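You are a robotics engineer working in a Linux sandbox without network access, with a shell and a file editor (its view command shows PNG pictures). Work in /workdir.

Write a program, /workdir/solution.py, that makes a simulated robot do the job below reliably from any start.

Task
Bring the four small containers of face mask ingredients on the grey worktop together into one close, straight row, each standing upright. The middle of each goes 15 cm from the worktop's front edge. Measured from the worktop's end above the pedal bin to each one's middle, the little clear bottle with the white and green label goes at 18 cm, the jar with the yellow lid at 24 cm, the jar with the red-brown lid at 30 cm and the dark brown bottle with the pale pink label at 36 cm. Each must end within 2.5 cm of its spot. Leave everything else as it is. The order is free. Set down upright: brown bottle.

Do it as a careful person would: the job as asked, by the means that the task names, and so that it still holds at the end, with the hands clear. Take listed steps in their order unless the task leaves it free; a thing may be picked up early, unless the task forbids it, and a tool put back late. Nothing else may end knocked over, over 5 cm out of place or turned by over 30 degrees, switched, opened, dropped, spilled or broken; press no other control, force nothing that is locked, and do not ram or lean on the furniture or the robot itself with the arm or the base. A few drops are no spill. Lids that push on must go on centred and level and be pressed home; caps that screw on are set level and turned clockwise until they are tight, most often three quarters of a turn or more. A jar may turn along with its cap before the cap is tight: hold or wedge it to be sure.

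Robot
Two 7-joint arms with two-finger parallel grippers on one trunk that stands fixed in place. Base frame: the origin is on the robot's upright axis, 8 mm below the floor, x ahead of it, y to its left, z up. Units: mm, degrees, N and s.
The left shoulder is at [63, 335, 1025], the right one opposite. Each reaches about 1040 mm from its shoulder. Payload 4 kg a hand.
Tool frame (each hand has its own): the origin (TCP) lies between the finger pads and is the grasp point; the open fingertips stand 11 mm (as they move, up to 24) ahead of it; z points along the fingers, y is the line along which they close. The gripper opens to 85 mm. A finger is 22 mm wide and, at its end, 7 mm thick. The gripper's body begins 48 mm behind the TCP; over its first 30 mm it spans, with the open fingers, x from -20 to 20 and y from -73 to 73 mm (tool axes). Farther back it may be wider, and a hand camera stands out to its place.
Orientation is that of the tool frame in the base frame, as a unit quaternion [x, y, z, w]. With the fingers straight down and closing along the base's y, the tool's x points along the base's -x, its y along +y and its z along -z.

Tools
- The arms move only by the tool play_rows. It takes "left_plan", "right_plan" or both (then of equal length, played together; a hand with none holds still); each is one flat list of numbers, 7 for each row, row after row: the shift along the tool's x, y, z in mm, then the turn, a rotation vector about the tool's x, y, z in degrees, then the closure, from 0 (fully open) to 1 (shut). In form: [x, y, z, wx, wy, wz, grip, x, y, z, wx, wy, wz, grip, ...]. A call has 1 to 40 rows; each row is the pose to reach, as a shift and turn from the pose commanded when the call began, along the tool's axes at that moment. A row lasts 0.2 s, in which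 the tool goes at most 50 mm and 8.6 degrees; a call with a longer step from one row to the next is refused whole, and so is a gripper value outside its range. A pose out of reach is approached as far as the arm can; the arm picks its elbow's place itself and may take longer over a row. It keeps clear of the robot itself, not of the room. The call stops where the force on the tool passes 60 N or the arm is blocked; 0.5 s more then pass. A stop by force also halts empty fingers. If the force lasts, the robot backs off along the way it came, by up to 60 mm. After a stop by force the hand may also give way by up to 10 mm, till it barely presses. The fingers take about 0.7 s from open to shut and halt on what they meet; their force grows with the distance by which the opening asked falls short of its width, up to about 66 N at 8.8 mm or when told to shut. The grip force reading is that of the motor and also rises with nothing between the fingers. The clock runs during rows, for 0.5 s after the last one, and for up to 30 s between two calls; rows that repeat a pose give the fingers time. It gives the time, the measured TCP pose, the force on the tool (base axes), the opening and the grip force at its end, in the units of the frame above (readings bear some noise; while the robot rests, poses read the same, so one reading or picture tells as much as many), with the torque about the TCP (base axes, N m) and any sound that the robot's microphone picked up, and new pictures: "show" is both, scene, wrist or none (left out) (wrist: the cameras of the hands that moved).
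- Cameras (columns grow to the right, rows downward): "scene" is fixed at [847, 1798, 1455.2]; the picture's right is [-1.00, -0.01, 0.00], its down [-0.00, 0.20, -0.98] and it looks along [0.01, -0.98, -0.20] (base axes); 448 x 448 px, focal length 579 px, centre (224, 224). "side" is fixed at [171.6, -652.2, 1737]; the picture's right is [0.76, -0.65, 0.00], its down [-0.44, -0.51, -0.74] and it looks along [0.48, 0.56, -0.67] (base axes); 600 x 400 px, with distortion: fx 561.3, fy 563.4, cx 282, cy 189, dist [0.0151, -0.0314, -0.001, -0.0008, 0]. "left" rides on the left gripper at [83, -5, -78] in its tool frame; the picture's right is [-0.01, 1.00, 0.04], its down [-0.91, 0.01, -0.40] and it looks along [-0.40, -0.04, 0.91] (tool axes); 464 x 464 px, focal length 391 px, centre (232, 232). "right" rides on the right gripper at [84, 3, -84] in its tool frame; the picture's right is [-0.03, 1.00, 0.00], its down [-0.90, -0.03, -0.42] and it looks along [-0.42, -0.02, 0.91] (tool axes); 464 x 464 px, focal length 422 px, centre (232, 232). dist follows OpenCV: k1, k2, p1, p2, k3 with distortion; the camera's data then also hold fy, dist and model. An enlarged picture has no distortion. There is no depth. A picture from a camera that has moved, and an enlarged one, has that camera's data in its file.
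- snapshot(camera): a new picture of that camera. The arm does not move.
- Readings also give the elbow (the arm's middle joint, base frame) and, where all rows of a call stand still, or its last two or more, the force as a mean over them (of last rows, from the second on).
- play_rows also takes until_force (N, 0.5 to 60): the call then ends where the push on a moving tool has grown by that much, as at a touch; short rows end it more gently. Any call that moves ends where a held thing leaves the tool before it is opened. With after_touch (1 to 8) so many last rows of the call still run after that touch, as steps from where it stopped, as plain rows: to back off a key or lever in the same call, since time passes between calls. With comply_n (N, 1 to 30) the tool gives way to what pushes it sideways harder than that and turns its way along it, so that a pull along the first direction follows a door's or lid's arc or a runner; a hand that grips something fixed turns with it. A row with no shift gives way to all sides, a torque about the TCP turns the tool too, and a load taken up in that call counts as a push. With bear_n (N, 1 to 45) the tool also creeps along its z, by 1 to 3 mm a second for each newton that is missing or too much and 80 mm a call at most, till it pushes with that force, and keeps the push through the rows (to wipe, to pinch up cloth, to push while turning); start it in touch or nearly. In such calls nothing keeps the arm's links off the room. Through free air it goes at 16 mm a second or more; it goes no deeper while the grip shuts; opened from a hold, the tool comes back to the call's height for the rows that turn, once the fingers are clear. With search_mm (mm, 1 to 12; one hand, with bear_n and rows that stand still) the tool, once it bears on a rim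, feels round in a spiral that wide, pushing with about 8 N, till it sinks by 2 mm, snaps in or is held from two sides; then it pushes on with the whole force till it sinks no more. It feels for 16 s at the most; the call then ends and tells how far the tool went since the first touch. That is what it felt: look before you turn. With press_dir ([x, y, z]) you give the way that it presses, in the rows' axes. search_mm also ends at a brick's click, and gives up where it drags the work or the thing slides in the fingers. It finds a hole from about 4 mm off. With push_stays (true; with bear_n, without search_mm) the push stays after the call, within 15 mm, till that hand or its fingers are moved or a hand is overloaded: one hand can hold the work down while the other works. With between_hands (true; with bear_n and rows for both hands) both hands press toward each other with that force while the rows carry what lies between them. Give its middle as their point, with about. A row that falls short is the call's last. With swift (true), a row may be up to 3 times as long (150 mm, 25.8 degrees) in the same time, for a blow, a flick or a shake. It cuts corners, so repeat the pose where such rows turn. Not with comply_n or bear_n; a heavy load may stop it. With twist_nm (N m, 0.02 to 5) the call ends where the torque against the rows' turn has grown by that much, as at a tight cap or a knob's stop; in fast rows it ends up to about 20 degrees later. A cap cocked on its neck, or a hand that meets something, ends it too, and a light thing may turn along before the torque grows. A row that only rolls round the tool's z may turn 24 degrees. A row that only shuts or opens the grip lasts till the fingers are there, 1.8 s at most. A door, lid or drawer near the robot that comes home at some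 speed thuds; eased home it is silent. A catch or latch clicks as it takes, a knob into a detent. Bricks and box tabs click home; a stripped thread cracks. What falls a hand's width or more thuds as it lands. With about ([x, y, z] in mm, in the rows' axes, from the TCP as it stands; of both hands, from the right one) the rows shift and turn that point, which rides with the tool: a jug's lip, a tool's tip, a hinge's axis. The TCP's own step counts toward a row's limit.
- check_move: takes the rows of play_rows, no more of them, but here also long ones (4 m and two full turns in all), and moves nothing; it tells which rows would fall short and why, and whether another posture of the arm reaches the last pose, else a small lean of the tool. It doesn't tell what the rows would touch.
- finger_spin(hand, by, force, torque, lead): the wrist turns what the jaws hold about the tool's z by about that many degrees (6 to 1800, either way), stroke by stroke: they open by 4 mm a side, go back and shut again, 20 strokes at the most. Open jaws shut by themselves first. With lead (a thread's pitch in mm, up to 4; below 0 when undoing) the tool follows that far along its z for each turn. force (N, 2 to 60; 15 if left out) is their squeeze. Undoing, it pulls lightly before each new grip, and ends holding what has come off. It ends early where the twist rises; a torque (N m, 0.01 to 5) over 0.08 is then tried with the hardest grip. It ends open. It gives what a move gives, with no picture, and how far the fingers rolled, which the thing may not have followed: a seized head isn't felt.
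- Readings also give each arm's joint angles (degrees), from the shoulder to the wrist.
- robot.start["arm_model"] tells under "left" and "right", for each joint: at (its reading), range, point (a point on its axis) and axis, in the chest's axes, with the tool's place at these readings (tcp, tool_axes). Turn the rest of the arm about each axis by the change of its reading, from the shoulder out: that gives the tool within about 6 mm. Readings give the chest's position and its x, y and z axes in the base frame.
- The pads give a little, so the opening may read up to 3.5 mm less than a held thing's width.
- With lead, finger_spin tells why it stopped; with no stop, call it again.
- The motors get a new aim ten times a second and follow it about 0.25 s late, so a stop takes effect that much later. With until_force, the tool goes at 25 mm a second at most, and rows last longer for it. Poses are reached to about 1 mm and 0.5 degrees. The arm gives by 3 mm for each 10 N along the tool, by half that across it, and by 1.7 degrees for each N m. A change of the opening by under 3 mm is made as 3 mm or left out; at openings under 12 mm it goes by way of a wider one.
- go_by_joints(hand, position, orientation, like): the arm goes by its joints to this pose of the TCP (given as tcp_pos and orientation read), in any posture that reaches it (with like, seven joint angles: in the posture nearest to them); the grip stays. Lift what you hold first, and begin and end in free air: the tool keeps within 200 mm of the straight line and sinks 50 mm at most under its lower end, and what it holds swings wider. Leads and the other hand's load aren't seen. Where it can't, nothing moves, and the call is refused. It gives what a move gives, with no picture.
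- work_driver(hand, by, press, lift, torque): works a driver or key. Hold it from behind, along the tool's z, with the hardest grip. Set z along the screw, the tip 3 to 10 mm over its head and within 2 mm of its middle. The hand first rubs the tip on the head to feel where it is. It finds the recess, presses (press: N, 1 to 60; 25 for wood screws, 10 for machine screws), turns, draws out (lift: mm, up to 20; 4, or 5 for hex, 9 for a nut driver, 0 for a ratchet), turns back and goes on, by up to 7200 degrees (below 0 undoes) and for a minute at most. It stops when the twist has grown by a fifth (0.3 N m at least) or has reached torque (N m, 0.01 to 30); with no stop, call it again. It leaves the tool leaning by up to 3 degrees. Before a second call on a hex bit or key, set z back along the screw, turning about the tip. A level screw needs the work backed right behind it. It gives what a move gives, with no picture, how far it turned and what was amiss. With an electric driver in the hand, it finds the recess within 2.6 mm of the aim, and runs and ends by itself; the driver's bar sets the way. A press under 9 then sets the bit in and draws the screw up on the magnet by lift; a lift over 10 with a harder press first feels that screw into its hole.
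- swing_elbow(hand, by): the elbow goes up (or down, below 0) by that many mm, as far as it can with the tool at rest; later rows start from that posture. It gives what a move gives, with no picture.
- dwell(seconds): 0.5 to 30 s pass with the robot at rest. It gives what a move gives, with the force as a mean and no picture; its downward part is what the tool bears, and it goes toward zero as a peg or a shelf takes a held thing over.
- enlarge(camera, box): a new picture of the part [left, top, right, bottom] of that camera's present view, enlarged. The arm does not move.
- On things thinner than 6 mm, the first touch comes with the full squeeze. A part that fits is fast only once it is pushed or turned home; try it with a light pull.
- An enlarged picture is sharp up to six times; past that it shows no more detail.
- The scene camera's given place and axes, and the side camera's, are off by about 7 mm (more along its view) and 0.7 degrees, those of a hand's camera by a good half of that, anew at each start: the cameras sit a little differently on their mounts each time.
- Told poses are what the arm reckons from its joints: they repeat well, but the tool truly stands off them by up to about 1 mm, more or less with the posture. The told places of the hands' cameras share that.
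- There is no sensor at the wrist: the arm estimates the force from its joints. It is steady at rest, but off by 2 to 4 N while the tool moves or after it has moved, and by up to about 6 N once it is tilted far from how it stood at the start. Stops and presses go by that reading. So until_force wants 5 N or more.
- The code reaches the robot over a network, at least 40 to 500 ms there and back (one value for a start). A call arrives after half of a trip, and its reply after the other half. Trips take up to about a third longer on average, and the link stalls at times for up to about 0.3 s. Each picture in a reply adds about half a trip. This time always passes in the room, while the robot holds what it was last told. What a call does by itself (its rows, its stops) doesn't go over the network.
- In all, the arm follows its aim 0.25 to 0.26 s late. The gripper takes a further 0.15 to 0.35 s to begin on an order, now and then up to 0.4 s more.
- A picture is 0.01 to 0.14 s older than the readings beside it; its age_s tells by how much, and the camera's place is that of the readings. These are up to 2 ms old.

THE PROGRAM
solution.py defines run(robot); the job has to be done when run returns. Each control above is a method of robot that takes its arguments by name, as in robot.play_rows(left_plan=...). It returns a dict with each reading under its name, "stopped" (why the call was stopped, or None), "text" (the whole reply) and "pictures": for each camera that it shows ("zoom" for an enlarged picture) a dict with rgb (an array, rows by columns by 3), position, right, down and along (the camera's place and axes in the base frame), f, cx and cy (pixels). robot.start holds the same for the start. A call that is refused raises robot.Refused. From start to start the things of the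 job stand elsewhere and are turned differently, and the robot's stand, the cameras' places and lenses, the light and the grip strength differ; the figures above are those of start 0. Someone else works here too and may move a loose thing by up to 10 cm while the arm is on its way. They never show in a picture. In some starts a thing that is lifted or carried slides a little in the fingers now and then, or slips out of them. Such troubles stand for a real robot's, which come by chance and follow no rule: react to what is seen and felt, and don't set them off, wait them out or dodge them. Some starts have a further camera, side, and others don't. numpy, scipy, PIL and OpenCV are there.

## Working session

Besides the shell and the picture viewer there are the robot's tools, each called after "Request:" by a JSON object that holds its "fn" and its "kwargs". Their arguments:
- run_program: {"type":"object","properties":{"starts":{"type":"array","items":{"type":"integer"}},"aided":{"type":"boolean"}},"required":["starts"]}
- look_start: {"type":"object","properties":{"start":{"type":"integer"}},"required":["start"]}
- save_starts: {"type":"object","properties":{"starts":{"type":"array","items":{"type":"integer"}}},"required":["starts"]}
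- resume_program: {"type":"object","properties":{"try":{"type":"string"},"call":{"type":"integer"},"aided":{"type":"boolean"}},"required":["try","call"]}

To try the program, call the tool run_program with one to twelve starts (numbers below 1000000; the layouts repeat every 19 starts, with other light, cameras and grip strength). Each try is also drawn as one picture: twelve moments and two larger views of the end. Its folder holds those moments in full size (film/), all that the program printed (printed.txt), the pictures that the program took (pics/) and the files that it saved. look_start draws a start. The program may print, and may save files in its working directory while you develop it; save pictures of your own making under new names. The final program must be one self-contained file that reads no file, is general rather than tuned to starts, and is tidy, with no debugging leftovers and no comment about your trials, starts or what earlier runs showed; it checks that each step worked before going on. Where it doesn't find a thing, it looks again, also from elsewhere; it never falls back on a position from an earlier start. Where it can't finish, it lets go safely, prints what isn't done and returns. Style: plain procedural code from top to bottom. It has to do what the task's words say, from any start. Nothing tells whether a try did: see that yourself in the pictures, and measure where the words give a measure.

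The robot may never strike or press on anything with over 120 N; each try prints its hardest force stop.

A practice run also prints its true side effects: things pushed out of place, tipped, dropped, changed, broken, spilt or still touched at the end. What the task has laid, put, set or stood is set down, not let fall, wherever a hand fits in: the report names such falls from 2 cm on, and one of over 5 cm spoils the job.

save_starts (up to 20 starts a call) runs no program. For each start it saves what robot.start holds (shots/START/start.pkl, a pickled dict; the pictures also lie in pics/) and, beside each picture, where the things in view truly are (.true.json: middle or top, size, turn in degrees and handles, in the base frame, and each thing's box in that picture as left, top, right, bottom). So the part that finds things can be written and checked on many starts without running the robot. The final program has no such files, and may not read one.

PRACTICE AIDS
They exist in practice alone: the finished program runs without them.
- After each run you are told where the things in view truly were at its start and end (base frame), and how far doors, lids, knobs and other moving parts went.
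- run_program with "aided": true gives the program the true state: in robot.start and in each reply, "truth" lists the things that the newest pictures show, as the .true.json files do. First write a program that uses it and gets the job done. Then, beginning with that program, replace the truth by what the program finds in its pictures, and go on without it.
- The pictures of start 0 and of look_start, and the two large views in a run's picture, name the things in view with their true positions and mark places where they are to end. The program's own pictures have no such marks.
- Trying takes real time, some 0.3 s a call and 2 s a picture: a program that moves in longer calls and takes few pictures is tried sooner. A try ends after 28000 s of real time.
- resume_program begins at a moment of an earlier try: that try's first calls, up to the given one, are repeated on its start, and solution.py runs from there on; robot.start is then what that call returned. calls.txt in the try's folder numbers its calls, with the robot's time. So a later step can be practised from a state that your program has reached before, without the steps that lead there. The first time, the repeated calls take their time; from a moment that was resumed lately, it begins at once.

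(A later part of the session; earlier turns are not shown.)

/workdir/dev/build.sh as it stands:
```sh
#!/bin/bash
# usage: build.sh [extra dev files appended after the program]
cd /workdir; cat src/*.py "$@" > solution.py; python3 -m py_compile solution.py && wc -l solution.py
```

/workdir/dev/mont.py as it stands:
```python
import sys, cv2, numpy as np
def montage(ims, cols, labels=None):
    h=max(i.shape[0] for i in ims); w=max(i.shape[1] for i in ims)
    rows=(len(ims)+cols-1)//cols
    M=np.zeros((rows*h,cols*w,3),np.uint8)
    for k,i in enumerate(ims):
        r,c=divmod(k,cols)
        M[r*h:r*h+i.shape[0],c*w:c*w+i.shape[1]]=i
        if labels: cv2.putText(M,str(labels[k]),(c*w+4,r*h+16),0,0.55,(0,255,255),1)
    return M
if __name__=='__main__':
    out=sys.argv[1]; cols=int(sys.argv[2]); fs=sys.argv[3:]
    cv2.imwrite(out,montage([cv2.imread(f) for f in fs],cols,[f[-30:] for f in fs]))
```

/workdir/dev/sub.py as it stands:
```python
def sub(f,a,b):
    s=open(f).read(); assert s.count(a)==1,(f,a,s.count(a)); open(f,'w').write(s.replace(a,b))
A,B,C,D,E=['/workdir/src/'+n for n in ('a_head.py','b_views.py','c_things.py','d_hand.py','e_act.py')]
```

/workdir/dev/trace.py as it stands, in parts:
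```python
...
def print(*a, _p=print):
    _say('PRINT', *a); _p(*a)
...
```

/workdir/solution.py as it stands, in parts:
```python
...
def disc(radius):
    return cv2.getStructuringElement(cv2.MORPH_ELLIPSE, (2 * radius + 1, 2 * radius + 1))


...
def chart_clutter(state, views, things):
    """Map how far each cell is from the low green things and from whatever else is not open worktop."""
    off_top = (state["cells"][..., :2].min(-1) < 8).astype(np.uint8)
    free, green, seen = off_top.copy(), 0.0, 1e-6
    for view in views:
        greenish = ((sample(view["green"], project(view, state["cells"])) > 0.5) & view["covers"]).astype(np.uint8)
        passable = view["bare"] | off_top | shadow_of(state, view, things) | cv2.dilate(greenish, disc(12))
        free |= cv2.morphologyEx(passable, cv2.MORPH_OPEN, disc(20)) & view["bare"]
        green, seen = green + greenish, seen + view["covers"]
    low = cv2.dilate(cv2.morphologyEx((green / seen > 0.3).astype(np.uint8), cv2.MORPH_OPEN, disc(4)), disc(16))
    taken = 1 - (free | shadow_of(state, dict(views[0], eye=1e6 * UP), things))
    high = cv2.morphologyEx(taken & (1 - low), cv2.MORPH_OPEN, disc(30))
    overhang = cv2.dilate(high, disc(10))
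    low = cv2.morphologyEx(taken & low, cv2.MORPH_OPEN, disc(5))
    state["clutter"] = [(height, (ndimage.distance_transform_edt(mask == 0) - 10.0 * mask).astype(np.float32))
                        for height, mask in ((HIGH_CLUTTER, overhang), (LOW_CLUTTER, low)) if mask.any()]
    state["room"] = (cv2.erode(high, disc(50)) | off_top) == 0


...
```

Request:
{"fn": "run_program", "kwargs": {"starts": [116747,689949,532417,77404,707890,157953,281786,789035,785061,729742], "aided": false}}

```text
start 116747: the program ran to its end; ended at 288 s after 124 calls; force stops 0; side effects: none; picture: runs/017_start116747/film.png
truly, at the start (base frame, mm): oil dropper bottle middle [522.0, -29.0, 953.0], turned -40.0 degrees; right sink unit worktop top [906.0, 60.0, 913.0], turned -130.0 degrees; spice jar middle [759.0, 79.0, 963.0], turned 50.0 degrees; turmeric jar middle [770.0, 285.0, 949.0], turned -40.0 degrees; rose water bottle middle [563.0, -123.0, 964.0], turned 9.0 degrees; lid middle [563.0, -123.0, 1009.0], turned 9.0 degrees; lid middle [522.0, -29.0, 987.0], turned -40.0 degrees
truly, at the end (base frame, mm): oil dropper bottle middle [633.0, -18.0, 953.0], turned -55.0 degrees; right sink unit worktop top [906.0, 60.0, 913.0], turned -130.0 degrees; spice jar middle [671.0, 28.0, 963.0], turned 51.0 degrees; turmeric jar middle [710.0, 72.0, 949.0], turned -2.0 degrees; rose water bottle middle [749.0, 118.0, 964.0], turned 16.0 degrees
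truly, parts that move: left sink unit cupboard door turns from 0 (shut) to 94 (open) degrees: 0 at the start, 0 to 0 on the way, 0 at the end
Done: the jar with the yellow lid stands 1 mm from its spot.
Done: the jar with the red-brown lid stands 1 mm from its spot.
Done: the brown bottle stands 0 mm from its spot.
Done: the clear bottle stands 1 mm from its spot.

start 689949: the program ran to its end; ended at 329 s after 150 calls; force stops 0; side effects: none; picture: runs/017_start689949/film.png
truly, at the start (base frame, mm): oil dropper bottle middle [515.0, -163.0, 942.0], turned -45.0 degrees; right sink unit worktop top [895.0, -56.0, 902.0], turned -135.0 degrees; spice jar middle [852.0, 54.0, 952.0], turned -51.0 degrees; turmeric jar middle [791.0, 127.0, 938.0], turned -45.0 degrees; rose water bottle middle [547.0, -228.0, 953.0], turned 90.0 degrees; lid middle [515.0, -163.0, 976.0], turned -45.0 degrees; lid middle [547.0, -228.0, 998.0], turned 90.0 degrees
truly, at the end (base frame, mm): oil dropper bottle middle [615.0, -109.0, 942.0], turned -53.0 degrees; right sink unit worktop top [895.0, -56.0, 902.0], turned -135.0 degrees; spice jar middle [656.0, -69.0, 952.0], turned -14.0 degrees; turmeric jar middle [700.0, -25.0, 938.0], turned -70.0 degrees; rose water bottle middle [742.0, 18.0, 953.0], turned 180.0 degrees; lid middle [615.0, -109.0, 976.0], turned -53.0 degrees
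Looking again: the jar with the red-brown lid has slid in the fingers.
Done: the jar with the yellow lid stands 3 mm from its spot.
Done: the jar with the red-brown lid stands 0 mm from its spot.
Done: the brown bottle stands 1 mm from its spot.
Done: the clear bottle stands 0 mm from its spot.

start 532417: the program ran to its end; ended at 279 s after 109 calls; force stops 0; side effects: none; picture: runs/017_start532417/film.png
truly, at the start (base frame, mm): oil dropper bottle middle [572.0, -77.0, 960.0], turned -42.0 degrees; right sink unit worktop top [953.0, -8.0, 920.0], turned -132.0 degrees; spice jar middle [810.0, 128.0, 970.0], turned -144.0 degrees; turmeric jar middle [831.0, 227.0, 956.0], turned -42.0 degrees; rose water bottle middle [597.0, -167.0, 971.0], turned 97.0 degrees; lid middle [572.0, -77.0, 994.0], turned -42.0 degrees; lid middle [597.0, -167.0, 1016.0], turned 97.0 degrees
truly, at the end (base frame, mm): oil dropper bottle middle [678.0, -78.0, 960.0], turned -50.0 degrees; right sink unit worktop top [953.0, -8.0, 920.0], turned -132.0 degrees; spice jar middle [718.0, -32.0, 970.0], turned -40.0 degrees; turmeric jar middle [759.0, 11.0, 956.0], turned 26.0 degrees; rose water bottle middle [798.0, 55.0, 971.0], turned 97.0 degrees
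truly, parts that move: left sink unit cupboard door turns from 0 (shut) to 94 (open) degrees: 0 at the start, 0 to 0 on the way, 0 at the end
Done: the jar with the yellow lid stands 1 mm from its spot.
Done: the jar with the red-brown lid stands 1 mm from its spot.
Done: the brown bottle stands 0 mm from its spot.
Done: the clear bottle stands 1 mm from its spot.

start 77404: the program ran to its end; ended at 293 s after 128 calls; force stops 0; side effects: none; picture: runs/017_start77404/film.png
truly, at the start (base frame, mm): oil dropper bottle middle [539.0, -101.0, 955.0], turned -45.0 degrees; right sink unit worktop top [930.0, -2.0, 916.0], turned -135.0 degrees; spice jar middle [757.0, 55.0, 965.0], turned 7.0 degrees; turmeric jar middle [814.0, 191.0, 952.0], turned -45.0 degrees; rose water bottle middle [564.0, -182.0, 967.0], turned 64.0 degrees; lid middle [564.0, -182.0, 1012.0], turned 64.0 degrees; lid middle [539.0, -101.0, 990.0], turned -45.0 degrees; lid middle [757.0, 55.0, 1010.0], turned 7.0 degrees
truly, at the end (base frame, mm): oil dropper bottle middle [651.0, -57.0, 955.0], turned -8.0 degrees; right sink unit worktop top [930.0, -2.0, 916.0], turned -135.0 degrees; spice jar middle [695.0, -15.0, 965.0], turned -1.0 degrees; turmeric jar middle [737.0, 28.0, 952.0], turned -67.0 degrees; rose water bottle middle [778.0, 69.0, 967.0], turned 63.0 degrees
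Done: the jar with the yellow lid stands 2 mm from its spot.
Done: the jar with the red-brown lid stands 1 mm from its spot.
Done: the brown bottle stands 1 mm from its spot.
Done: the clear bottle stands 1 mm from its spot.

start 707890: the program ran to its end; ended at 296 s after 127 calls; force stops 0; side effects: none; picture: runs/017_start707890/film.png
truly, at the start (base frame, mm): oil dropper bottle middle [528.0, -174.0, 949.0], turned -45.0 degrees; right sink unit worktop top [920.0, -81.0, 909.0], turned -135.0 degrees; spice jar middle [752.0, -34.0, 959.0], turned -73.0 degrees; turmeric jar middle [806.0, 114.0, 946.0], turned -45.0 degrees; rose water bottle middle [582.0, -229.0, 961.0], turned -39.0 degrees; lid middle [528.0, -174.0, 984.0], turned -45.0 degrees; lid middle [582.0, -229.0, 1006.0], turned -39.0 degrees; lid middle [752.0, -34.0, 1004.0], turned -73.0 degrees
truly, at the end (base frame, mm): oil dropper bottle middle [640.0, -131.0, 949.0], turned 0.0 degrees; right sink unit worktop top [920.0, -81.0, 909.0], turned -135.0 degrees; spice jar middle [683.0, -89.0, 959.0], turned -81.0 degrees; turmeric jar middle [725.0, -49.0, 946.0], turned -61.0 degrees; rose water bottle middle [768.0, -4.0, 961.0], turned 29.0 degrees; lid middle [640.0, -131.0, 984.0], turned 0.0 degrees
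Done: the jar with the yellow lid stands 1 mm from its spot.
Done: the jar with the red-brown lid stands 1 mm from its spot.
Done: the brown bottle stands 1 mm from its spot.
Done: the clear bottle stands 1 mm from its spot.

start 157953: the program ran to its end; ended at 434 s after 205 calls; force stops 0; side effects: none; picture: runs/017_start157953/film.png
truly, at the start (base frame, mm): oil dropper bottle middle [569.0, -267.0, 948.0], turned -1.0 degrees; right sink unit worktop top [855.0, 73.0, 908.0], turned -91.0 degrees; spice jar middle [750.0, 188.0, 958.0], turned 174.0 degrees; turmeric jar middle [566.0, 133.0, 945.0], turned -1.0 degrees; rose water bottle middle [685.0, -205.0, 960.0], turned -5.0 degrees; lid middle [566.0, 133.0, 977.0], turned -1.0 degrees; yellow sponge middle [651.0, 269.0, 924.0]; lid middle [569.0, -267.0, 983.0], turned -1.0 degrees; lid middle [750.0, 188.0, 1003.0], turned 174.0 degrees; lid middle [685.0, -205.0, 1005.0], turned -5.0 degrees
truly, at the end (base frame, mm): oil dropper bottle middle [679.0, -161.0, 948.0], turned 8.0 degrees; right sink unit worktop top [855.0, 73.0, 908.0], turned -91.0 degrees; spice jar middle [681.0, -99.0, 958.0], turned 159.0 degrees; turmeric jar middle [681.0, -38.0, 945.0], turned -16.0 degrees; rose water bottle middle [684.0, 18.0, 960.0], turned -46.0 degrees; yellow sponge middle [651.0, 269.0, 924.0]; lid middle [679.0, -161.0, 983.0], turned 8.0 degrees; lid middle [681.0, -99.0, 1003.0], turned 159.0 degrees
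Looking again: the jar with the yellow lid is not where it should be.
Looking again: the left hand did not get there (stopped in row 8 (left hand): the held thing left the tool; the commanded pose is now the measured one).
Done: the jar with the yellow lid stands 11 mm from its spot.
Done: the jar with the red-brown lid stands 12 mm from its spot.
Done: the brown bottle stands 10 mm from its spot.
Done: the clear bottle stands 12 mm from its spot.

start 281786: the program ran to its end; ended at 271 s after 109 calls; force stops 0; side effects: none; picture: runs/017_start281786/film.png
truly, at the start (base frame, mm): oil dropper bottle middle [666.0, -185.0, 957.0], turned 6.0 degrees; right sink unit worktop top [870.0, 134.0, 917.0], turned -84.0 degrees; spice jar middle [747.0, 213.0, 967.0], turned -109.0 degrees; turmeric jar middle [611.0, 212.0, 953.0], turned 6.0 degrees; rose water bottle middle [798.0, -250.0, 968.0], turned 42.0 degrees; lid middle [666.0, -185.0, 991.0], turned 6.0 degrees; lid middle [611.0, 212.0, 986.0], turned 6.0 degrees; lid middle [798.0, -250.0, 1013.0], turned 42.0 degrees; lid middle [747.0, 213.0, 1011.0], turned -109.0 degrees
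truly, at the end (base frame, mm): oil dropper bottle middle [734.0, -116.0, 957.0], turned 98.0 degrees; right sink unit worktop top [870.0, 134.0, 917.0], turned -84.0 degrees; spice jar middle [729.0, -58.0, 967.0], turned -63.0 degrees; turmeric jar middle [723.0, 1.0, 953.0], turned 61.0 degrees; rose water bottle middle [716.0, 61.0, 968.0], turned 65.0 degrees; yellow sponge middle [718.0, 341.0, 933.0]
truly, parts that move: left sink unit cupboard door turns from 0 (shut) to 94 (open) degrees: 0 at the start, 0 to 0 on the way, 0 at the end
Done: the jar with the yellow lid stands 1 mm from its spot.
Done: the jar with the red-brown lid stands 0 mm from its spot.
Done: the brown bottle stands 1 mm from its spot.
Done: the clear bottle stands 3 mm from its spot.

start 789035: the program ran to its end; ended at 283 s after 125 calls; force stops 0; side effects: none; picture: runs/017_start789035/film.png
truly, at the start (base frame, mm): oil dropper bottle middle [484.0, -122.0, 945.0], turned -46.0 degrees; right sink unit worktop top [924.0, -32.0, 905.0], turned -136.0 degrees; spice jar middle [840.0, 86.0, 955.0], turned 178.0 degrees; turmeric jar middle [767.0, 161.0, 942.0], turned -46.0 degrees; rose water bottle middle [524.0, -188.0, 957.0], turned 43.0 degrees; lid middle [524.0, -188.0, 1002.0], turned 43.0 degrees; lid middle [484.0, -122.0, 980.0], turned -46.0 degrees; lid middle [767.0, 161.0, 974.0], turned -46.0 degrees; lid middle [840.0, 86.0, 1000.0], turned 178.0 degrees
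truly, at the end (base frame, mm): oil dropper bottle middle [643.0, -80.0, 945.0], turned -69.0 degrees; right sink unit worktop top [924.0, -32.0, 905.0], turned -136.0 degrees; spice jar middle [688.0, -37.0, 955.0], turned -175.0 degrees; turmeric jar middle [730.0, 5.0, 942.0], turned -77.0 degrees; rose water bottle middle [774.0, 46.0, 957.0], turned 12.0 degrees; lid middle [643.0, -80.0, 980.0], turned -69.0 degrees
Done: the jar with the yellow lid stands 1 mm from its spot.
Done: the jar with the red-brown lid stands 1 mm from its spot.
Done: the brown bottle stands 0 mm from its spot.
Done: the clear bottle stands 1 mm from its spot.

start 785061: the program ran to its end; ended at 320 s after 124 calls; force stops 0; side effects: none; picture: runs/017_start785061/film.png
truly, at the start (base frame, mm): oil dropper bottle middle [516.0, -182.0, 958.0], turned -44.0 degrees; right sink unit worktop top [952.0, -77.0, 918.0], turned -134.0 degrees; spice jar middle [792.0, -14.0, 968.0], turned 17.0 degrees; turmeric jar middle [789.0, 111.0, 955.0], turned -44.0 degrees; rose water bottle middle [629.0, -200.0, 970.0], turned -75.0 degrees; lid middle [516.0, -182.0, 993.0], turned -44.0 degrees; lid middle [629.0, -200.0, 1015.0], turned -75.0 degrees; lid middle [789.0, 111.0, 987.0], turned -44.0 degrees; lid middle [792.0, -14.0, 1013.0], turned 17.0 degrees
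truly, at the end (base frame, mm): oil dropper bottle middle [673.0, -132.0, 958.0], turned 1.0 degrees; right sink unit worktop top [952.0, -77.0, 918.0], turned -134.0 degrees; spice jar middle [715.0, -91.0, 968.0], turned 3.0 degrees; turmeric jar middle [758.0, -46.0, 955.0], turned -22.0 degrees; rose water bottle middle [799.0, -4.0, 970.0], turned -75.0 degrees; lid middle [673.0, -132.0, 993.0], turned 1.0 degrees
Done: the jar with the yellow lid stands 0 mm from its spot.
Done: the jar with the red-brown lid stands 1 mm from its spot.
Done: the brown bottle stands 1 mm from its spot.
Done: the clear bottle stands 1 mm from its spot.

start 729742: the program ran to its end; ended at 293 s after 128 calls; force stops 0; side effects: none; picture: runs/017_start729742/film.png
truly, at the start (base frame, mm): oil dropper bottle middle [462.0, -189.0, 941.0], turned -48.0 degrees; right sink unit worktop top [908.0, -109.0, 901.0], turned -138.0 degrees; spice jar middle [720.0, -69.0, 951.0], turned 136.0 degrees; turmeric jar middle [753.0, 85.0, 938.0], turned -48.0 degrees; rose water bottle middle [541.0, -204.0, 953.0], turned -78.0 degrees; lid middle [462.0, -189.0, 976.0], turned -48.0 degrees; lid middle [541.0, -204.0, 998.0], turned -78.0 degrees; lid middle [720.0, -69.0, 996.0], turned 136.0 degrees; lid middle [753.0, 85.0, 970.0], turned -48.0 degrees
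truly, at the end (base frame, mm): oil dropper bottle middle [622.0, -141.0, 941.0], turned -78.0 degrees; right sink unit worktop top [908.0, -109.0, 901.0], turned -138.0 degrees; spice jar middle [664.0, -101.0, 951.0], turned 114.0 degrees; turmeric jar middle [711.0, -62.0, 938.0], turned 20.0 degrees; rose water bottle middle [754.0, -21.0, 953.0], turned -55.0 degrees; lid middle [622.0, -141.0, 976.0], turned -78.0 degrees; lid middle [664.0, -101.0, 996.0], turned 114.0 degrees
Done: the jar with the yellow lid stands 9 mm from its spot.
Done: the jar with the red-brown lid stands 6 mm from its spot.
Done: the brown bottle stands 8 mm from its spot.
Done: the clear bottle stands 8 mm from its spot.
```

```bash
cd /workdir && cat > dev/score.py <<'EOF'
import sys,numpy as np
# start, worktop x y yaw, then clear, yellow, red, brown x y
for l in sys.stdin:
    s,*v=l.split(); v=np.array(v,float); a=np.radians(v[2]); u=-np.array([np.cos(a),np.sin(a)]); w=np.array([u[1],-u[0]])
    P=(v[3:].reshape(4,2)-(v[:2]-411*u-309*w))@np.c_[w,u]; e=P-[(150,y) for y in (180,240,300,360)]
    print(s,'miss',np.linalg.norm(e,axis=1).round(),'off line',np.abs(P[:,0]-np.polyval(np.polyfit(P[:,1],P[:,0],1),P[:,1])).max().round(1),'steps',np.diff(P[:,1]).round())
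EOF
cat > dev/ends017.txt <<'EOF'
116747 906 60 -130 633 -18 671 28 710 72 749 118
689949 895 -56 -135 615 -109 656 -69 700 -25 742 18
532417 953 -8 -132 678 -78 718 -32 759 11 798 55
77404 930 -2 -135 651 -57 695 -15 737 28 778 69
707890 920 -81 -135 640 -131 683 -89 725 -49 768 -4
157953 855 73 -91 679 -161 681 -99 681 -38 684 18
281786 870 134 -84 734 -116 729 -58 723 1 716 61
789035 924 -32 -136 643 -80 688 -37 730 5 774 46
785061 952 -77 -134 673 -132 715 -91 758 -46 799 -4
729742 908 -109 -138 622 -141 664 -101 711 -62 754 -21
EOF
python3 dev/score.py < dev/ends017.txt; cut -c1-110 runs/017_start157953/calls.txt | sed -n '45,175p' | awk '{printf "%s | ", $0; if(NR%2==0) print ""}' | cut -c1-230 | head -70
```

```text
116747 miss [4. 5. 6. 6.] off line 0.7 steps [60. 59. 60.]
689949 miss [5. 7. 5. 5.] off line 0.4 steps [57. 62. 60.]
532417 miss [5. 4. 5. 6.] off line 0.9 steps [61. 59. 59.]
77404 miss [5. 5. 4. 6.] off line 0.8 steps [61. 60. 58.]
707890 miss [4. 4. 5. 4.] off line 1.1 steps [60. 58. 62.]
157953 miss [14. 13. 13. 13.] off line 1.0 steps [62. 61. 56.]
281786 miss [4. 5. 6. 6.] off line 0.5 steps [58. 59. 60.]
789035 miss [5. 3. 4. 3.] off line 0.7 steps [62. 59. 60.]
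785061 miss [4. 4. 3. 3.] off line 0.8 steps [59. 62. 59.]
729742 miss [ 9. 11.  9. 10.] off line 1.3 steps [58. 61. 59.]
45 90.3 s play_rows | 46 95.7 s play_rows | 
47 95.8 s snapshot | 48 98.2 s play_rows | 
49 100.6 s play_rows | 50 104.5 s play_rows | 
51 108.5 s play_rows | 52 112.6 s play_rows | 
53 114.2 s play_rows | 54 116.5 s play_rows | 
55 118.5 s play_rows | 56 118.6 s snapshot | 
57 129.3 s play_rows | 58 129.4 s snapshot | 
59 132.1 s play_rows | 60 132.4 s snapshot | 
61 134.3 s play_rows | 62 140.4 s play_rows | 
63 140.5 s snapshot | 64 142.9 s play_rows | 
65 145.1 s play_rows | 66 149.3 s play_rows | 
67 152.1 s play_rows | 68 153.7 s play_rows | 
69 156.3 s play_rows | 70 157.4 s play_rows | 
71 157.5 s snapshot | 72 166.0 s play_rows | 
73 166.1 s snapshot | 74 168.6 s play_rows | 
75 168.7 s snapshot | 76 170.4 s play_rows | 
77 175.6 s play_rows | 78 175.6 s snapshot | 
79 178.0 s play_rows | 80 180.7 s play_rows | 
81 185.5 s play_rows | 82 190.2 s play_rows | 
83 192.4 s play_rows | 84 194.0 s play_rows | 
85 196.0 s play_rows | 86 197.1 s play_rows | 
87 197.2 s snapshot | 88 200.1 s play_rows | 
89 200.2 s snapshot | 90 201.8 s play_rows | 
91 201.8 s snapshot | 92 203.6 s play_rows | 
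93 203.7 s snapshot | 94 207.5 s play_rows | 
95 207.6 s snapshot | 96 210.3 s play_rows | 
97 210.4 s snapshot | 98 214.8 s play_rows | 
99 217.3 s play_rows | 100 217.4 s snapshot | 
101 220.0 s play_rows | 102 220.1 s snapshot | 
103 222.1 s play_rows | 104 222.2 s snapshot | 
105 224.2 s play_rows | 106 224.3 s snapshot | 
107 226.2 s play_rows | 108 226.2 s snapshot | 
109 228.7 s play_rows | 110 228.7 s snapshot | 
111 231.5 s play_rows | 112 231.6 s snapshot | 
113 233.4 s play_rows | 114 233.5 s snapshot | 
115 245.0 s play_rows | 116 245.1 s snapshot | 
117 248.8 s play_rows | 118 248.9 s snapshot | 
119 250.6 s play_rows | 120 255.8 s play_rows | 
121 255.8 s snapshot | 122 258.2 s play_rows | 
123 260.4 s play_rows | 124 261.8 s play_rows | 
125 265.7 s play_rows | 126 267.3 s play_rows | 
127 269.6 s play_rows | 128 270.8 s play_rows | 
129 271.0 s snapshot | 130 280.1 s play_rows | 
131 283.8 s play_rows | 132 283.8 s snapshot | 
133 286.8 s play_rows | 134 286.9 s snapshot | 
135 288.6 s play_rows | 136 295.4 s play_rows | 
137 295.4 s snapshot | 138 297.3 s play_rows | 
139 300.2 s play_rows | 140 305.8 s play_rows | 
141 309.7 s play_rows | 142 311.3 s play_rows | 
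143 313.9 s play_rows | 144 315.1 s play_rows | 
145 315.1 s snapshot | 146 323.8 s play_rows | 
147 323.9 s snapshot | 148 326.6 s play_rows | 
149 326.7 s snapshot | 150 328.4 s play_rows | 
151 334.4 s play_rows | 152 334.5 s snapshot | 
153 336.9 s play_rows | 154 339.2 s play_rows | 
155 341.2 s play_rows | 156 342.5 s play_rows | 
157 344.5 s play_rows | 158 346.7 s play_rows | 
159 346.8 s snapshot | 160 349.1 s play_rows | 
161 349.2 s snapshot | 162 351.6 s play_rows | 
163 351.6 s snapshot | 164 355.4 s play_rows | 
165 355.5 s snapshot | 166 357.5 s play_rows | 
167 357.6 s snapshot | 168 361.2 s play_rows | 
169 363.8 s play_rows | 170 363.9 s snapshot | 
171 366.4 s play_rows | 172 366.5 s snapshot | 
173 369.3 s play_rows | 174 369.3 s snapshot | 
175 371.5 s play_rows | 
```

View /workdir/runs/017_start157953/film.png

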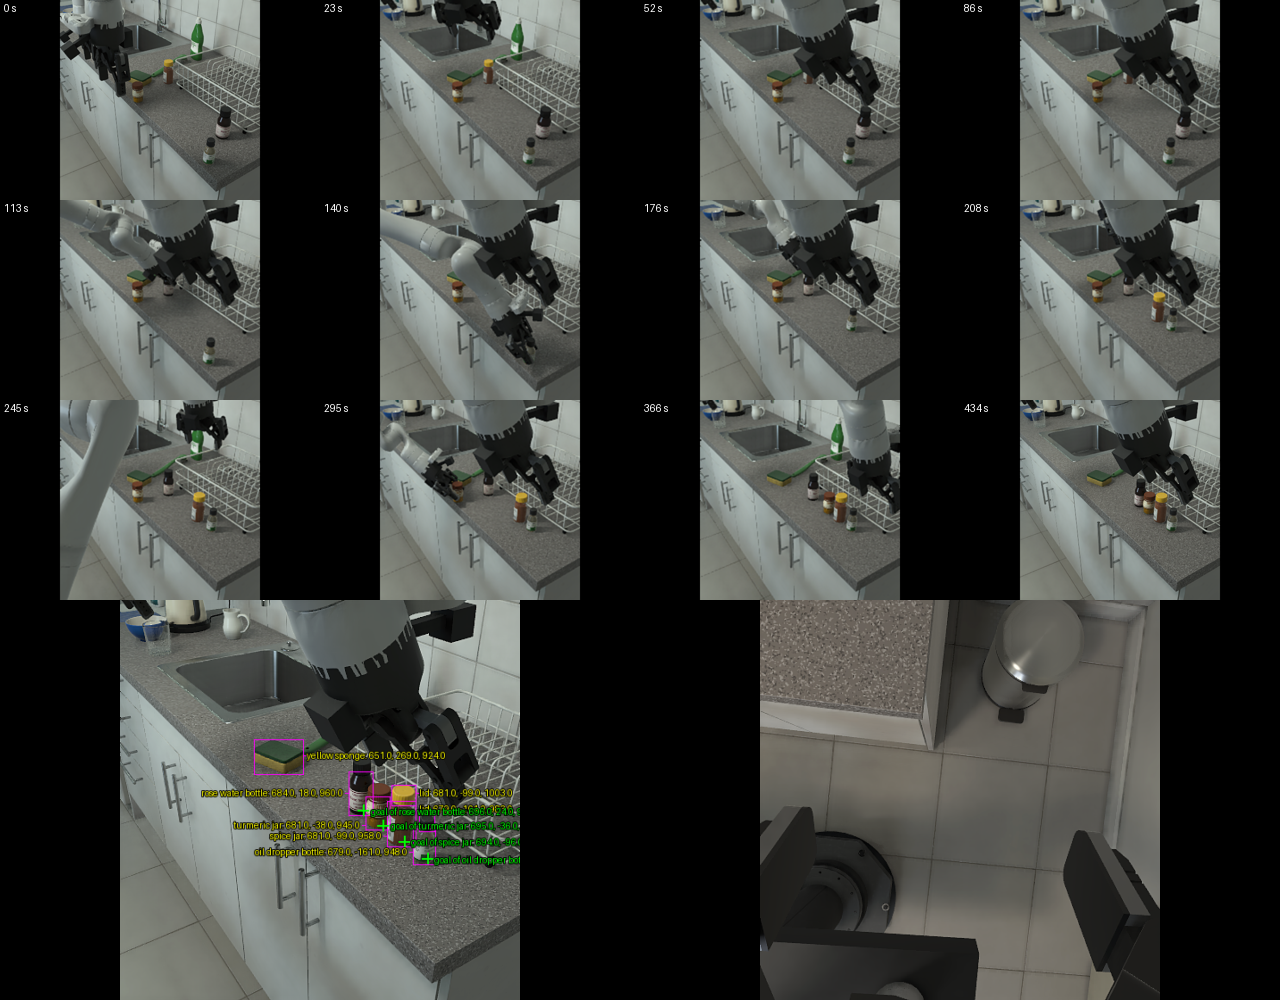

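```bash
cd /workdir && d=runs/017_start157953/pics && python3 dev/mont.py dev/o.png 3 $d/073_left.png $d/075_left.png $d/078_left.png $d/087_left.png $d/118_*.png $d/129_*.png
```

```text
[ WARN:0@0.018] global loadsave.cpp:275 findDecoder imread_('runs/017_start157953/pics/078_left.png'): can't open/read file: check file path/integrity
[ WARN:0@0.018] global loadsave.cpp:275 findDecoder imread_('runs/017_start157953/pics/087_left.png'): can't open/read file: check file path/integrity
[ WARN:0@0.024] global loadsave.cpp:275 findDecoder imread_('runs/017_start157953/pics/129_*.png'): can't open/read file: check file path/integrity
Traceback (most recent call last):
  File "/workdir/dev/mont.py", line 13, in <module>
    cv2.imwrite(out,montage([cv2.imread(f) for f in fs],cols,[f[-30:] for f in fs]))
                    ~~~~~~~^^^^^^^^^^^^^^^^^^^^^^^^^^^^^^^^^^^^^^^^^^^^^^^^^^^^^^^^
  File "/workdir/dev/mont.py", line 3, in montage
    h=max(i.shape[0] for i in ims); w=max(i.shape[1] for i in ims)
  File "/workdir/dev/mont.py", line 3, in <genexpr>
    h=max(i.shape[0] for i in ims); w=max(i.shape[1] for i in ims)
          ^^^^^^^
AttributeError: 'NoneType' object has no attribute 'shape'
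```

View /workdir/dev/o.png

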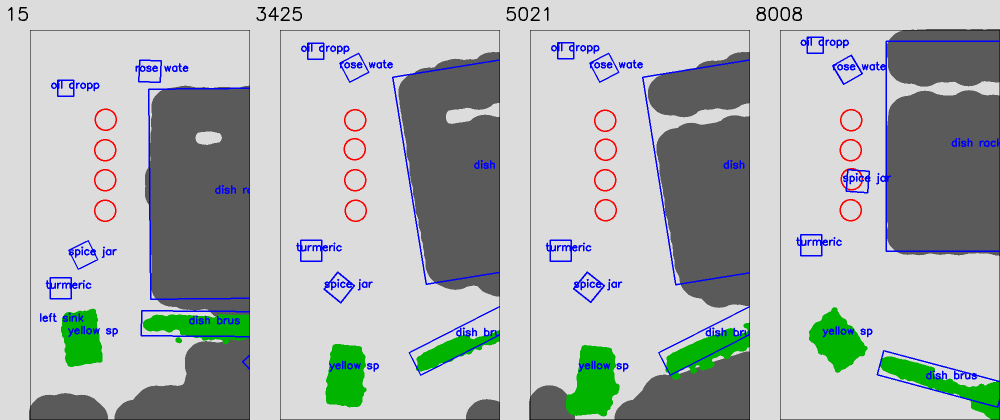

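Request:
{"fn": "run_program", "kwargs": {"starts": [80831,722413,732914,497737,65546,279073,61800,696943,169623,583551], "aided": false}}

```text
start 80831: the program ran to its end; ended at 263 s after 111 calls; force stops 0; side effects: none; picture: runs/018_start80831/film.png
truly, at the start (base frame, mm): oil dropper bottle middle [529.0, -141.0, 957.0], turned -47.0 degrees; right sink unit worktop top [964.0, -60.0, 917.0], turned -137.0 degrees; spice jar middle [906.0, 148.0, 967.0], turned -98.0 degrees; turmeric jar middle [814.0, 139.0, 954.0], turned -47.0 degrees; rose water bottle middle [606.0, -174.0, 969.0], turned 15.0 degrees; lid middle [529.0, -141.0, 992.0], turned -47.0 degrees; lid middle [606.0, -174.0, 1014.0], turned 15.0 degrees; lid middle [814.0, 139.0, 986.0], turned -47.0 degrees
truly, at the end (base frame, mm): oil dropper bottle middle [684.0, -104.0, 957.0], turned -65.0 degrees; right sink unit worktop top [964.0, -60.0, 917.0], turned -137.0 degrees; spice jar middle [729.0, -65.0, 967.0], turned -83.0 degrees; turmeric jar middle [772.0, -24.0, 954.0], turned -55.0 degrees; rose water bottle middle [816.0, 18.0, 969.0], turned -23.0 degrees; lid middle [684.0, -104.0, 992.0], turned -65.0 degrees
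Done: the jar with the yellow lid stands 1 mm from its spot.
Done: the jar with the red-brown lid stands 0 mm from its spot.
Done: the brown bottle stands 1 mm from its spot.
Done: the clear bottle stands 1 mm from its spot.

start 722413: the program ran to its end; ended at 344 s after 128 calls; force stops 0; side effects: none; picture: runs/018_start722413/film.png
truly, at the start (base frame, mm): oil dropper bottle middle [479.0, -158.0, 946.0], turned -48.0 degrees; right sink unit worktop top [924.0, -137.0, 906.0], turned -138.0 degrees; spice jar middle [819.0, 9.0, 956.0], turned 138.0 degrees; turmeric jar middle [770.0, 117.0, 943.0], turned -48.0 degrees; rose water bottle middle [537.0, -290.0, 958.0], turned -57.0 degrees; lid middle [479.0, -158.0, 981.0], turned -48.0 degrees; lid middle [537.0, -290.0, 1003.0], turned -57.0 degrees; lid middle [770.0, 117.0, 975.0], turned -48.0 degrees
truly, at the end (base frame, mm): oil dropper bottle middle [636.0, -167.0, 946.0], turned -33.0 degrees; right sink unit worktop top [924.0, -137.0, 906.0], turned -138.0 degrees; spice jar middle [680.0, -127.0, 956.0], turned 161.0 degrees; turmeric jar middle [725.0, -89.0, 943.0], turned -48.0 degrees; rose water bottle middle [770.0, -47.0, 958.0], turned -43.0 degrees; lid middle [636.0, -167.0, 981.0], turned -33.0 degrees; lid middle [680.0, -127.0, 1001.0], turned 161.0 degrees
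Done: the jar with the yellow lid stands 11 mm from its spot.
Done: the jar with the red-brown lid stands 9 mm from its spot.
Done: the brown bottle stands 10 mm from its spot.
Done: the clear bottle stands 11 mm from its spot.

start 732914: the program ran to its end; ended at 276 s after 112 calls; force stops 0; side effects: none; picture: runs/018_start732914/film.png
truly, at the start (base frame, mm): oil dropper bottle middle [502.0, -147.0, 957.0], turned -44.0 degrees; right sink unit worktop top [932.0, -45.0, 918.0], turned -134.0 degrees; spice jar middle [850.0, 129.0, 967.0], turned -62.0 degrees; turmeric jar middle [773.0, 147.0, 954.0], turned -44.0 degrees; rose water bottle middle [586.0, -208.0, 969.0], turned -14.0 degrees; lid middle [502.0, -147.0, 992.0], turned -44.0 degrees; lid middle [586.0, -208.0, 1014.0], turned -14.0 degrees
truly, at the end (base frame, mm): oil dropper bottle middle [654.0, -103.0, 957.0], turned 8.0 degrees; right sink unit worktop top [932.0, -45.0, 918.0], turned -134.0 degrees; spice jar middle [696.0, -61.0, 967.0], turned 13.0 degrees; turmeric jar middle [737.0, -17.0, 954.0], turned -55.0 degrees; rose water bottle middle [780.0, 25.0, 969.0], turned -6.0 degrees; lid middle [654.0, -103.0, 992.0], turned 8.0 degrees
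Done: the jar with the yellow lid stands 1 mm from its spot.
Done: the jar with the red-brown lid stands 1 mm from its spot.
Done: the brown bottle stands 1 mm from its spot.
Done: the clear bottle stands 0 mm from its spot.

start 497737: the program ran to its end; ended at 268 s after 108 calls; force stops 0; side effects: none; picture: runs/018_start497737/film.png
truly, at the start (base frame, mm): oil dropper bottle middle [636.0, -178.0, 942.0], turned 6.0 degrees; right sink unit worktop top [839.0, 167.0, 902.0], turned -84.0 degrees; spice jar middle [669.0, 196.0, 952.0], turned -25.0 degrees; turmeric jar middle [584.0, 219.0, 938.0], turned 6.0 degrees; rose water bottle middle [718.0, -174.0, 953.0], turned -29.0 degrees; lid middle [584.0, 219.0, 971.0], turned 6.0 degrees; lid middle [669.0, 196.0, 996.0], turned -25.0 degrees; yellow sponge middle [643.0, 319.0, 918.0]
truly, at the end (base frame, mm): oil dropper bottle middle [706.0, -84.0, 942.0], turned 50.0 degrees; right sink unit worktop top [839.0, 167.0, 902.0], turned -84.0 degrees; spice jar middle [701.0, -23.0, 952.0], turned -32.0 degrees; turmeric jar middle [692.0, 37.0, 938.0], turned -78.0 degrees; rose water bottle middle [687.0, 97.0, 953.0], turned -81.0 degrees; yellow sponge middle [643.0, 319.0, 918.0]
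Done: the jar with the yellow lid stands 2 mm from its spot.
Done: the jar with the red-brown lid stands 2 mm from its spot.
Done: the brown bottle stands 2 mm from its spot.
Done: the clear bottle stands 1 mm from its spot.

start 65546: the program ran to its end; ended at 311 s after 125 calls; force stops 0; side effects: none; picture: runs/018_start65546/film.png
truly, at the start (base frame, mm): oil dropper bottle middle [518.0, -11.0, 951.0], turned -41.0 degrees; right sink unit worktop top [893.0, 62.0, 911.0], turned -131.0 degrees; spice jar middle [761.0, 219.0, 961.0], turned -67.0 degrees; turmeric jar middle [770.0, 300.0, 947.0], turned -41.0 degrees; rose water bottle middle [624.0, -147.0, 962.0], turned -39.0 degrees; lid middle [518.0, -11.0, 985.0], turned -41.0 degrees; lid middle [624.0, -147.0, 1007.0], turned -39.0 degrees; lid middle [761.0, 219.0, 1005.0], turned -67.0 degrees; lid middle [770.0, 300.0, 980.0], turned -41.0 degrees
truly, at the end (base frame, mm): oil dropper bottle middle [619.0, -13.0, 951.0], turned -10.0 degrees; right sink unit worktop top [893.0, 62.0, 911.0], turned -131.0 degrees; spice jar middle [658.0, 33.0, 961.0], turned -150.0 degrees; turmeric jar middle [699.0, 76.0, 947.0], turned -10.0 degrees; rose water bottle middle [736.0, 123.0, 962.0], turned -54.0 degrees
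truly, parts that move: left sink unit cupboard door turns from 0 (shut) to 94 (open) degrees: 0 at the start, 0 to 0 on the way, 0 at the end
Done: the jar with the yellow lid stands 1 mm from its spot.
Done: the jar with the red-brown lid stands 1 mm from its spot.
Done: the brown bottle stands 1 mm from its spot.
Done: the clear bottle stands 1 mm from its spot.

start 279073: the program ran to its end; ended at 262 s after 109 calls; force stops 0; side effects: none; picture: runs/018_start279073/film.png
truly, at the start (base frame, mm): oil dropper bottle middle [666.0, -219.0, 952.0], turned 4.0 degrees; right sink unit worktop top [835.0, 138.0, 912.0], turned -86.0 degrees; spice jar middle [705.0, 47.0, 962.0], turned -89.0 degrees; turmeric jar middle [629.0, 179.0, 949.0], turned 4.0 degrees; rose water bottle middle [766.0, -162.0, 964.0], turned -131.0 degrees; lid middle [629.0, 179.0, 981.0], turned 4.0 degrees; lid middle [705.0, 47.0, 1007.0], turned -89.0 degrees; yellow sponge middle [612.0, 343.0, 928.0]
truly, at the end (base frame, mm): oil dropper bottle middle [691.0, -108.0, 952.0], turned 95.0 degrees; right sink unit worktop top [835.0, 138.0, 912.0], turned -86.0 degrees; spice jar middle [686.0, -47.0, 962.0], turned -104.0 degrees; turmeric jar middle [683.0, 12.0, 949.0], turned -71.0 degrees; rose water bottle middle [681.0, 72.0, 964.0], turned 176.0 degrees; yellow sponge middle [612.0, 343.0, 928.0]
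Done: the jar with the yellow lid stands 1 mm from its spot.
Done: the jar with the red-brown lid stands 0 mm from its spot.
Done: the brown bottle stands 1 mm from its spot.
Done: the clear bottle stands 0 mm from its spot.

start 61800: the program ran to its end; ended at 339 s after 125 calls; force stops 0; side effects: none; picture: runs/018_start61800/film.png
truly, at the start (base frame, mm): oil dropper bottle middle [597.0, -152.0, 944.0], turned -42.0 degrees; right sink unit worktop top [964.0, -16.0, 904.0], turned -132.0 degrees; spice jar middle [881.0, 60.0, 954.0], turned -112.0 degrees; turmeric jar middle [854.0, 154.0, 941.0], turned -42.0 degrees; rose water bottle middle [661.0, -202.0, 956.0], turned -140.0 degrees; lid middle [597.0, -152.0, 979.0], turned -42.0 degrees
truly, at the end (base frame, mm): oil dropper bottle middle [689.0, -86.0, 944.0], turned 3.0 degrees; right sink unit worktop top [964.0, -16.0, 904.0], turned -132.0 degrees; spice jar middle [729.0, -40.0, 954.0], turned -105.0 degrees; turmeric jar middle [769.0, 3.0, 941.0], turned 26.0 degrees; rose water bottle middle [809.0, 49.0, 956.0], turned -94.0 degrees
Done: the jar with the yellow lid stands 1 mm from its spot.
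Done: the jar with the red-brown lid stands 1 mm from its spot.
Done: the brown bottle stands 1 mm from its spot.
Done: the clear bottle stands 0 mm from its spot.

start 696943: the program ran to its end; ended at 246 s after 108 calls; force stops 0; side effects: none; picture: runs/018_start696943/film.png
truly, at the start (base frame, mm): oil dropper bottle middle [684.0, -185.0, 940.0], turned -5.0 degrees; right sink unit worktop top [899.0, 141.0, 900.0], turned -95.0 degrees; spice jar middle [808.0, 121.0, 950.0], turned 88.0 degrees; turmeric jar middle [712.0, 214.0, 937.0], turned -5.0 degrees; rose water bottle middle [801.0, -155.0, 952.0], turned -64.0 degrees; lid middle [712.0, 214.0, 969.0], turned -5.0 degrees
truly, at the end (base frame, mm): oil dropper bottle middle [717.0, -78.0, 940.0], turned 3.0 degrees; right sink unit worktop top [899.0, 141.0, 900.0], turned -95.0 degrees; spice jar middle [724.0, -18.0, 950.0], turned 29.0 degrees; turmeric jar middle [731.0, 40.0, 937.0], turned -50.0 degrees; rose water bottle middle [735.0, 99.0, 952.0], turned -131.0 degrees
Done: the jar with the yellow lid stands 1 mm from its spot.
Done: the jar with the red-brown lid stands 1 mm from its spot.
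Done: the brown bottle stands 1 mm from its spot.
Done: the clear bottle stands 1 mm from its spot.

start 169623: the program ran to its end; ended at 253 s after 109 calls; force stops 0; side effects: none; picture: runs/018_start169623/film.png
truly, at the start (base frame, mm): oil dropper bottle middle [584.0, -220.0, 947.0], turned 0.0 degrees; right sink unit worktop top [822.0, 165.0, 907.0], turned -90.0 degrees; spice jar middle [700.0, 54.0, 957.0], turned -10.0 degrees; turmeric jar middle [574.0, 180.0, 944.0], turned 0.0 degrees; rose water bottle middle [642.0, -148.0, 959.0], turned 97.0 degrees; lid middle [584.0, -220.0, 982.0], turned 0.0 degrees; lid middle [574.0, 180.0, 976.0], turned 0.0 degrees; lid middle [642.0, -148.0, 1004.0], turned 97.0 degrees; lid middle [700.0, 54.0, 1002.0], turned -10.0 degrees; yellow sponge middle [664.0, 447.0, 923.0]
truly, at the end (base frame, mm): oil dropper bottle middle [663.0, -70.0, 947.0], turned 45.0 degrees; right sink unit worktop top [822.0, 165.0, 907.0], turned -90.0 degrees; spice jar middle [664.0, -11.0, 957.0], turned -29.0 degrees; turmeric jar middle [663.0, 52.0, 944.0], turned -30.0 degrees; rose water bottle middle [663.0, 111.0, 959.0], turned 63.0 degrees; yellow sponge middle [664.0, 447.0, 923.0]; lid middle [663.0, 111.0, 1004.0], turned 63.0 degrees
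Done: the jar with the yellow lid stands 1 mm from its spot.
Done: the jar with the red-brown lid stands 2 mm from its spot.
Done: the brown bottle stands 1 mm from its spot.
Done: the clear bottle stands 1 mm from its spot.

start 583551: the program ran to its end; ended at 256 s after 110 calls; force stops 0; side effects: none; picture: runs/018_start583551/film.png
truly, at the start (base frame, mm): oil dropper bottle middle [684.0, -185.0, 940.0], turned -5.0 degrees; right sink unit worktop top [899.0, 141.0, 900.0], turned -95.0 degrees; spice jar middle [808.0, 121.0, 950.0], turned 88.0 degrees; turmeric jar middle [712.0, 214.0, 937.0], turned -5.0 degrees; rose water bottle middle [801.0, -155.0, 952.0], turned -64.0 degrees; lid middle [712.0, 214.0, 969.0], turned -5.0 degrees
truly, at the end (base frame, mm): oil dropper bottle middle [717.0, -78.0, 940.0], turned 5.0 degrees; right sink unit worktop top [899.0, 141.0, 900.0], turned -95.0 degrees; spice jar middle [723.0, -19.0, 950.0], turned 28.0 degrees; turmeric jar middle [729.0, 42.0, 937.0], turned -57.0 degrees; rose water bottle middle [736.0, 99.0, 952.0], turned -135.0 degrees
Done: the jar with the yellow lid stands 1 mm from its spot.
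Done: the jar with the red-brown lid stands 1 mm from its spot.
Done: the brown bottle stands 1 mm from its spot.
Done: the clear bottle stands 1 mm from its spot.
```

```bash
cd /workdir && cp solution.py dev/solution_20of20.py && cat > dev/ends018.txt <<'EOF'
80831 964 -60 -137 684 -104 729 -65 772 -24 816 18
722413 924 -137 -138 636 -167 680 -127 725 -89 770 -47
732914 932 -45 -134 654 -103 696 -61 737 -17 780 25
497737 839 167 -84 706 -84 701 -23 692 37 687 97
65546 893 62 -131 619 -13 658 33 699 76 736 123
279073 835 138 -86 691 -108 686 -47 683 12 681 72
61800 964 -16 -132 689 -86 729 -40 769 3 809 49
696943 899 141 -95 717 -78 724 -18 731 40 735 99
169623 822 165 -90 663 -70 664 -11 663 52 663 111
583551 899 141 -95 717 -78 723 -19 729 42 736 99
EOF
python3 dev/score.py < dev/ends018.txt; ls runs/017_start157953/pics | grep png | tr '\n' ' '
python3 - <<'EOF'
exec(open('/workdir/dev/sub.py').read())
sub(C,'''    overhang = cv2.dilate(high, disc(10))
''','''    overhang = cv2.dilate(cv2.morphologyEx(high, cv2.MORPH_CLOSE, disc(40)), disc(10))
''')
EOF
bash dev/build.sh dev/trace.py
```

```text
80831 miss [4. 5. 5. 4.] off line 1.1 steps [60. 59. 61.]
722413 miss [12. 12. 11. 11.] off line 1.0 steps [59. 59. 62.]
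732914 miss [4. 4. 4. 4.] off line 0.9 steps [59. 60. 60.]
497737 miss [5. 4. 3. 3.] off line 1.2 steps [61. 61. 60.]
65546 miss [6. 5. 7. 6.] off line 1.9 steps [60. 59. 60.]
279073 miss [5. 4. 4. 4.] off line 0.9 steps [61. 59. 60.]
61800 miss [5. 4. 6. 4.] off line 0.6 steps [61. 59. 61.]
696943 miss [4. 3. 4. 5.] off line 1.2 steps [60. 58. 59.]
169623 miss [4. 5. 2. 3.] off line 0.7 steps [59. 63. 59.]
583551 miss [4. 4. 3. 5.] off line 0.5 steps [59. 61. 57.]
000_left.png 000_right.png 000_scene.png 000_side.png 007_right.png 009_right.png 012_right.png 014_right.png 016_right.png 019_right.png 021_right.png 023_right.png 026_right.png 028_right.png 031_right.png 033_right.png 035_right.png 039_left.png 042_left.png 044_left.png 047_left.png 049_left.png 052_left.png 054_left.png 058_left.png 069_left.png 073_left.png 075_left.png 079_left.png 089_left.png 092_left.png 094_left.png 098_left.png 109_left.png 111_left.png 113_left.png 115_left.png 118_left.png 120_left.png 123_right.png 126_right.png 128_right.png 130_right.png 132_right.png 134_right.png 136_right.png 139_right.png 142_right.png 144_right.png 147_right.png 156_right.png 160_left.png 162_left.png 166_left.png 175_left.png 177_left.png 179_left.png 183_left.png 191_left.png 193_left.png 195_left.png 197_left.png 199_left.png 202_right.png 205_right.png 207_right.png 209_right.png 211_right.png 213_right.png 215_right.png 217_right.png 221_left.png 223_left.png 226_left.png 235_left.png 237_left.png 239_left.png 1316 solution.py
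```

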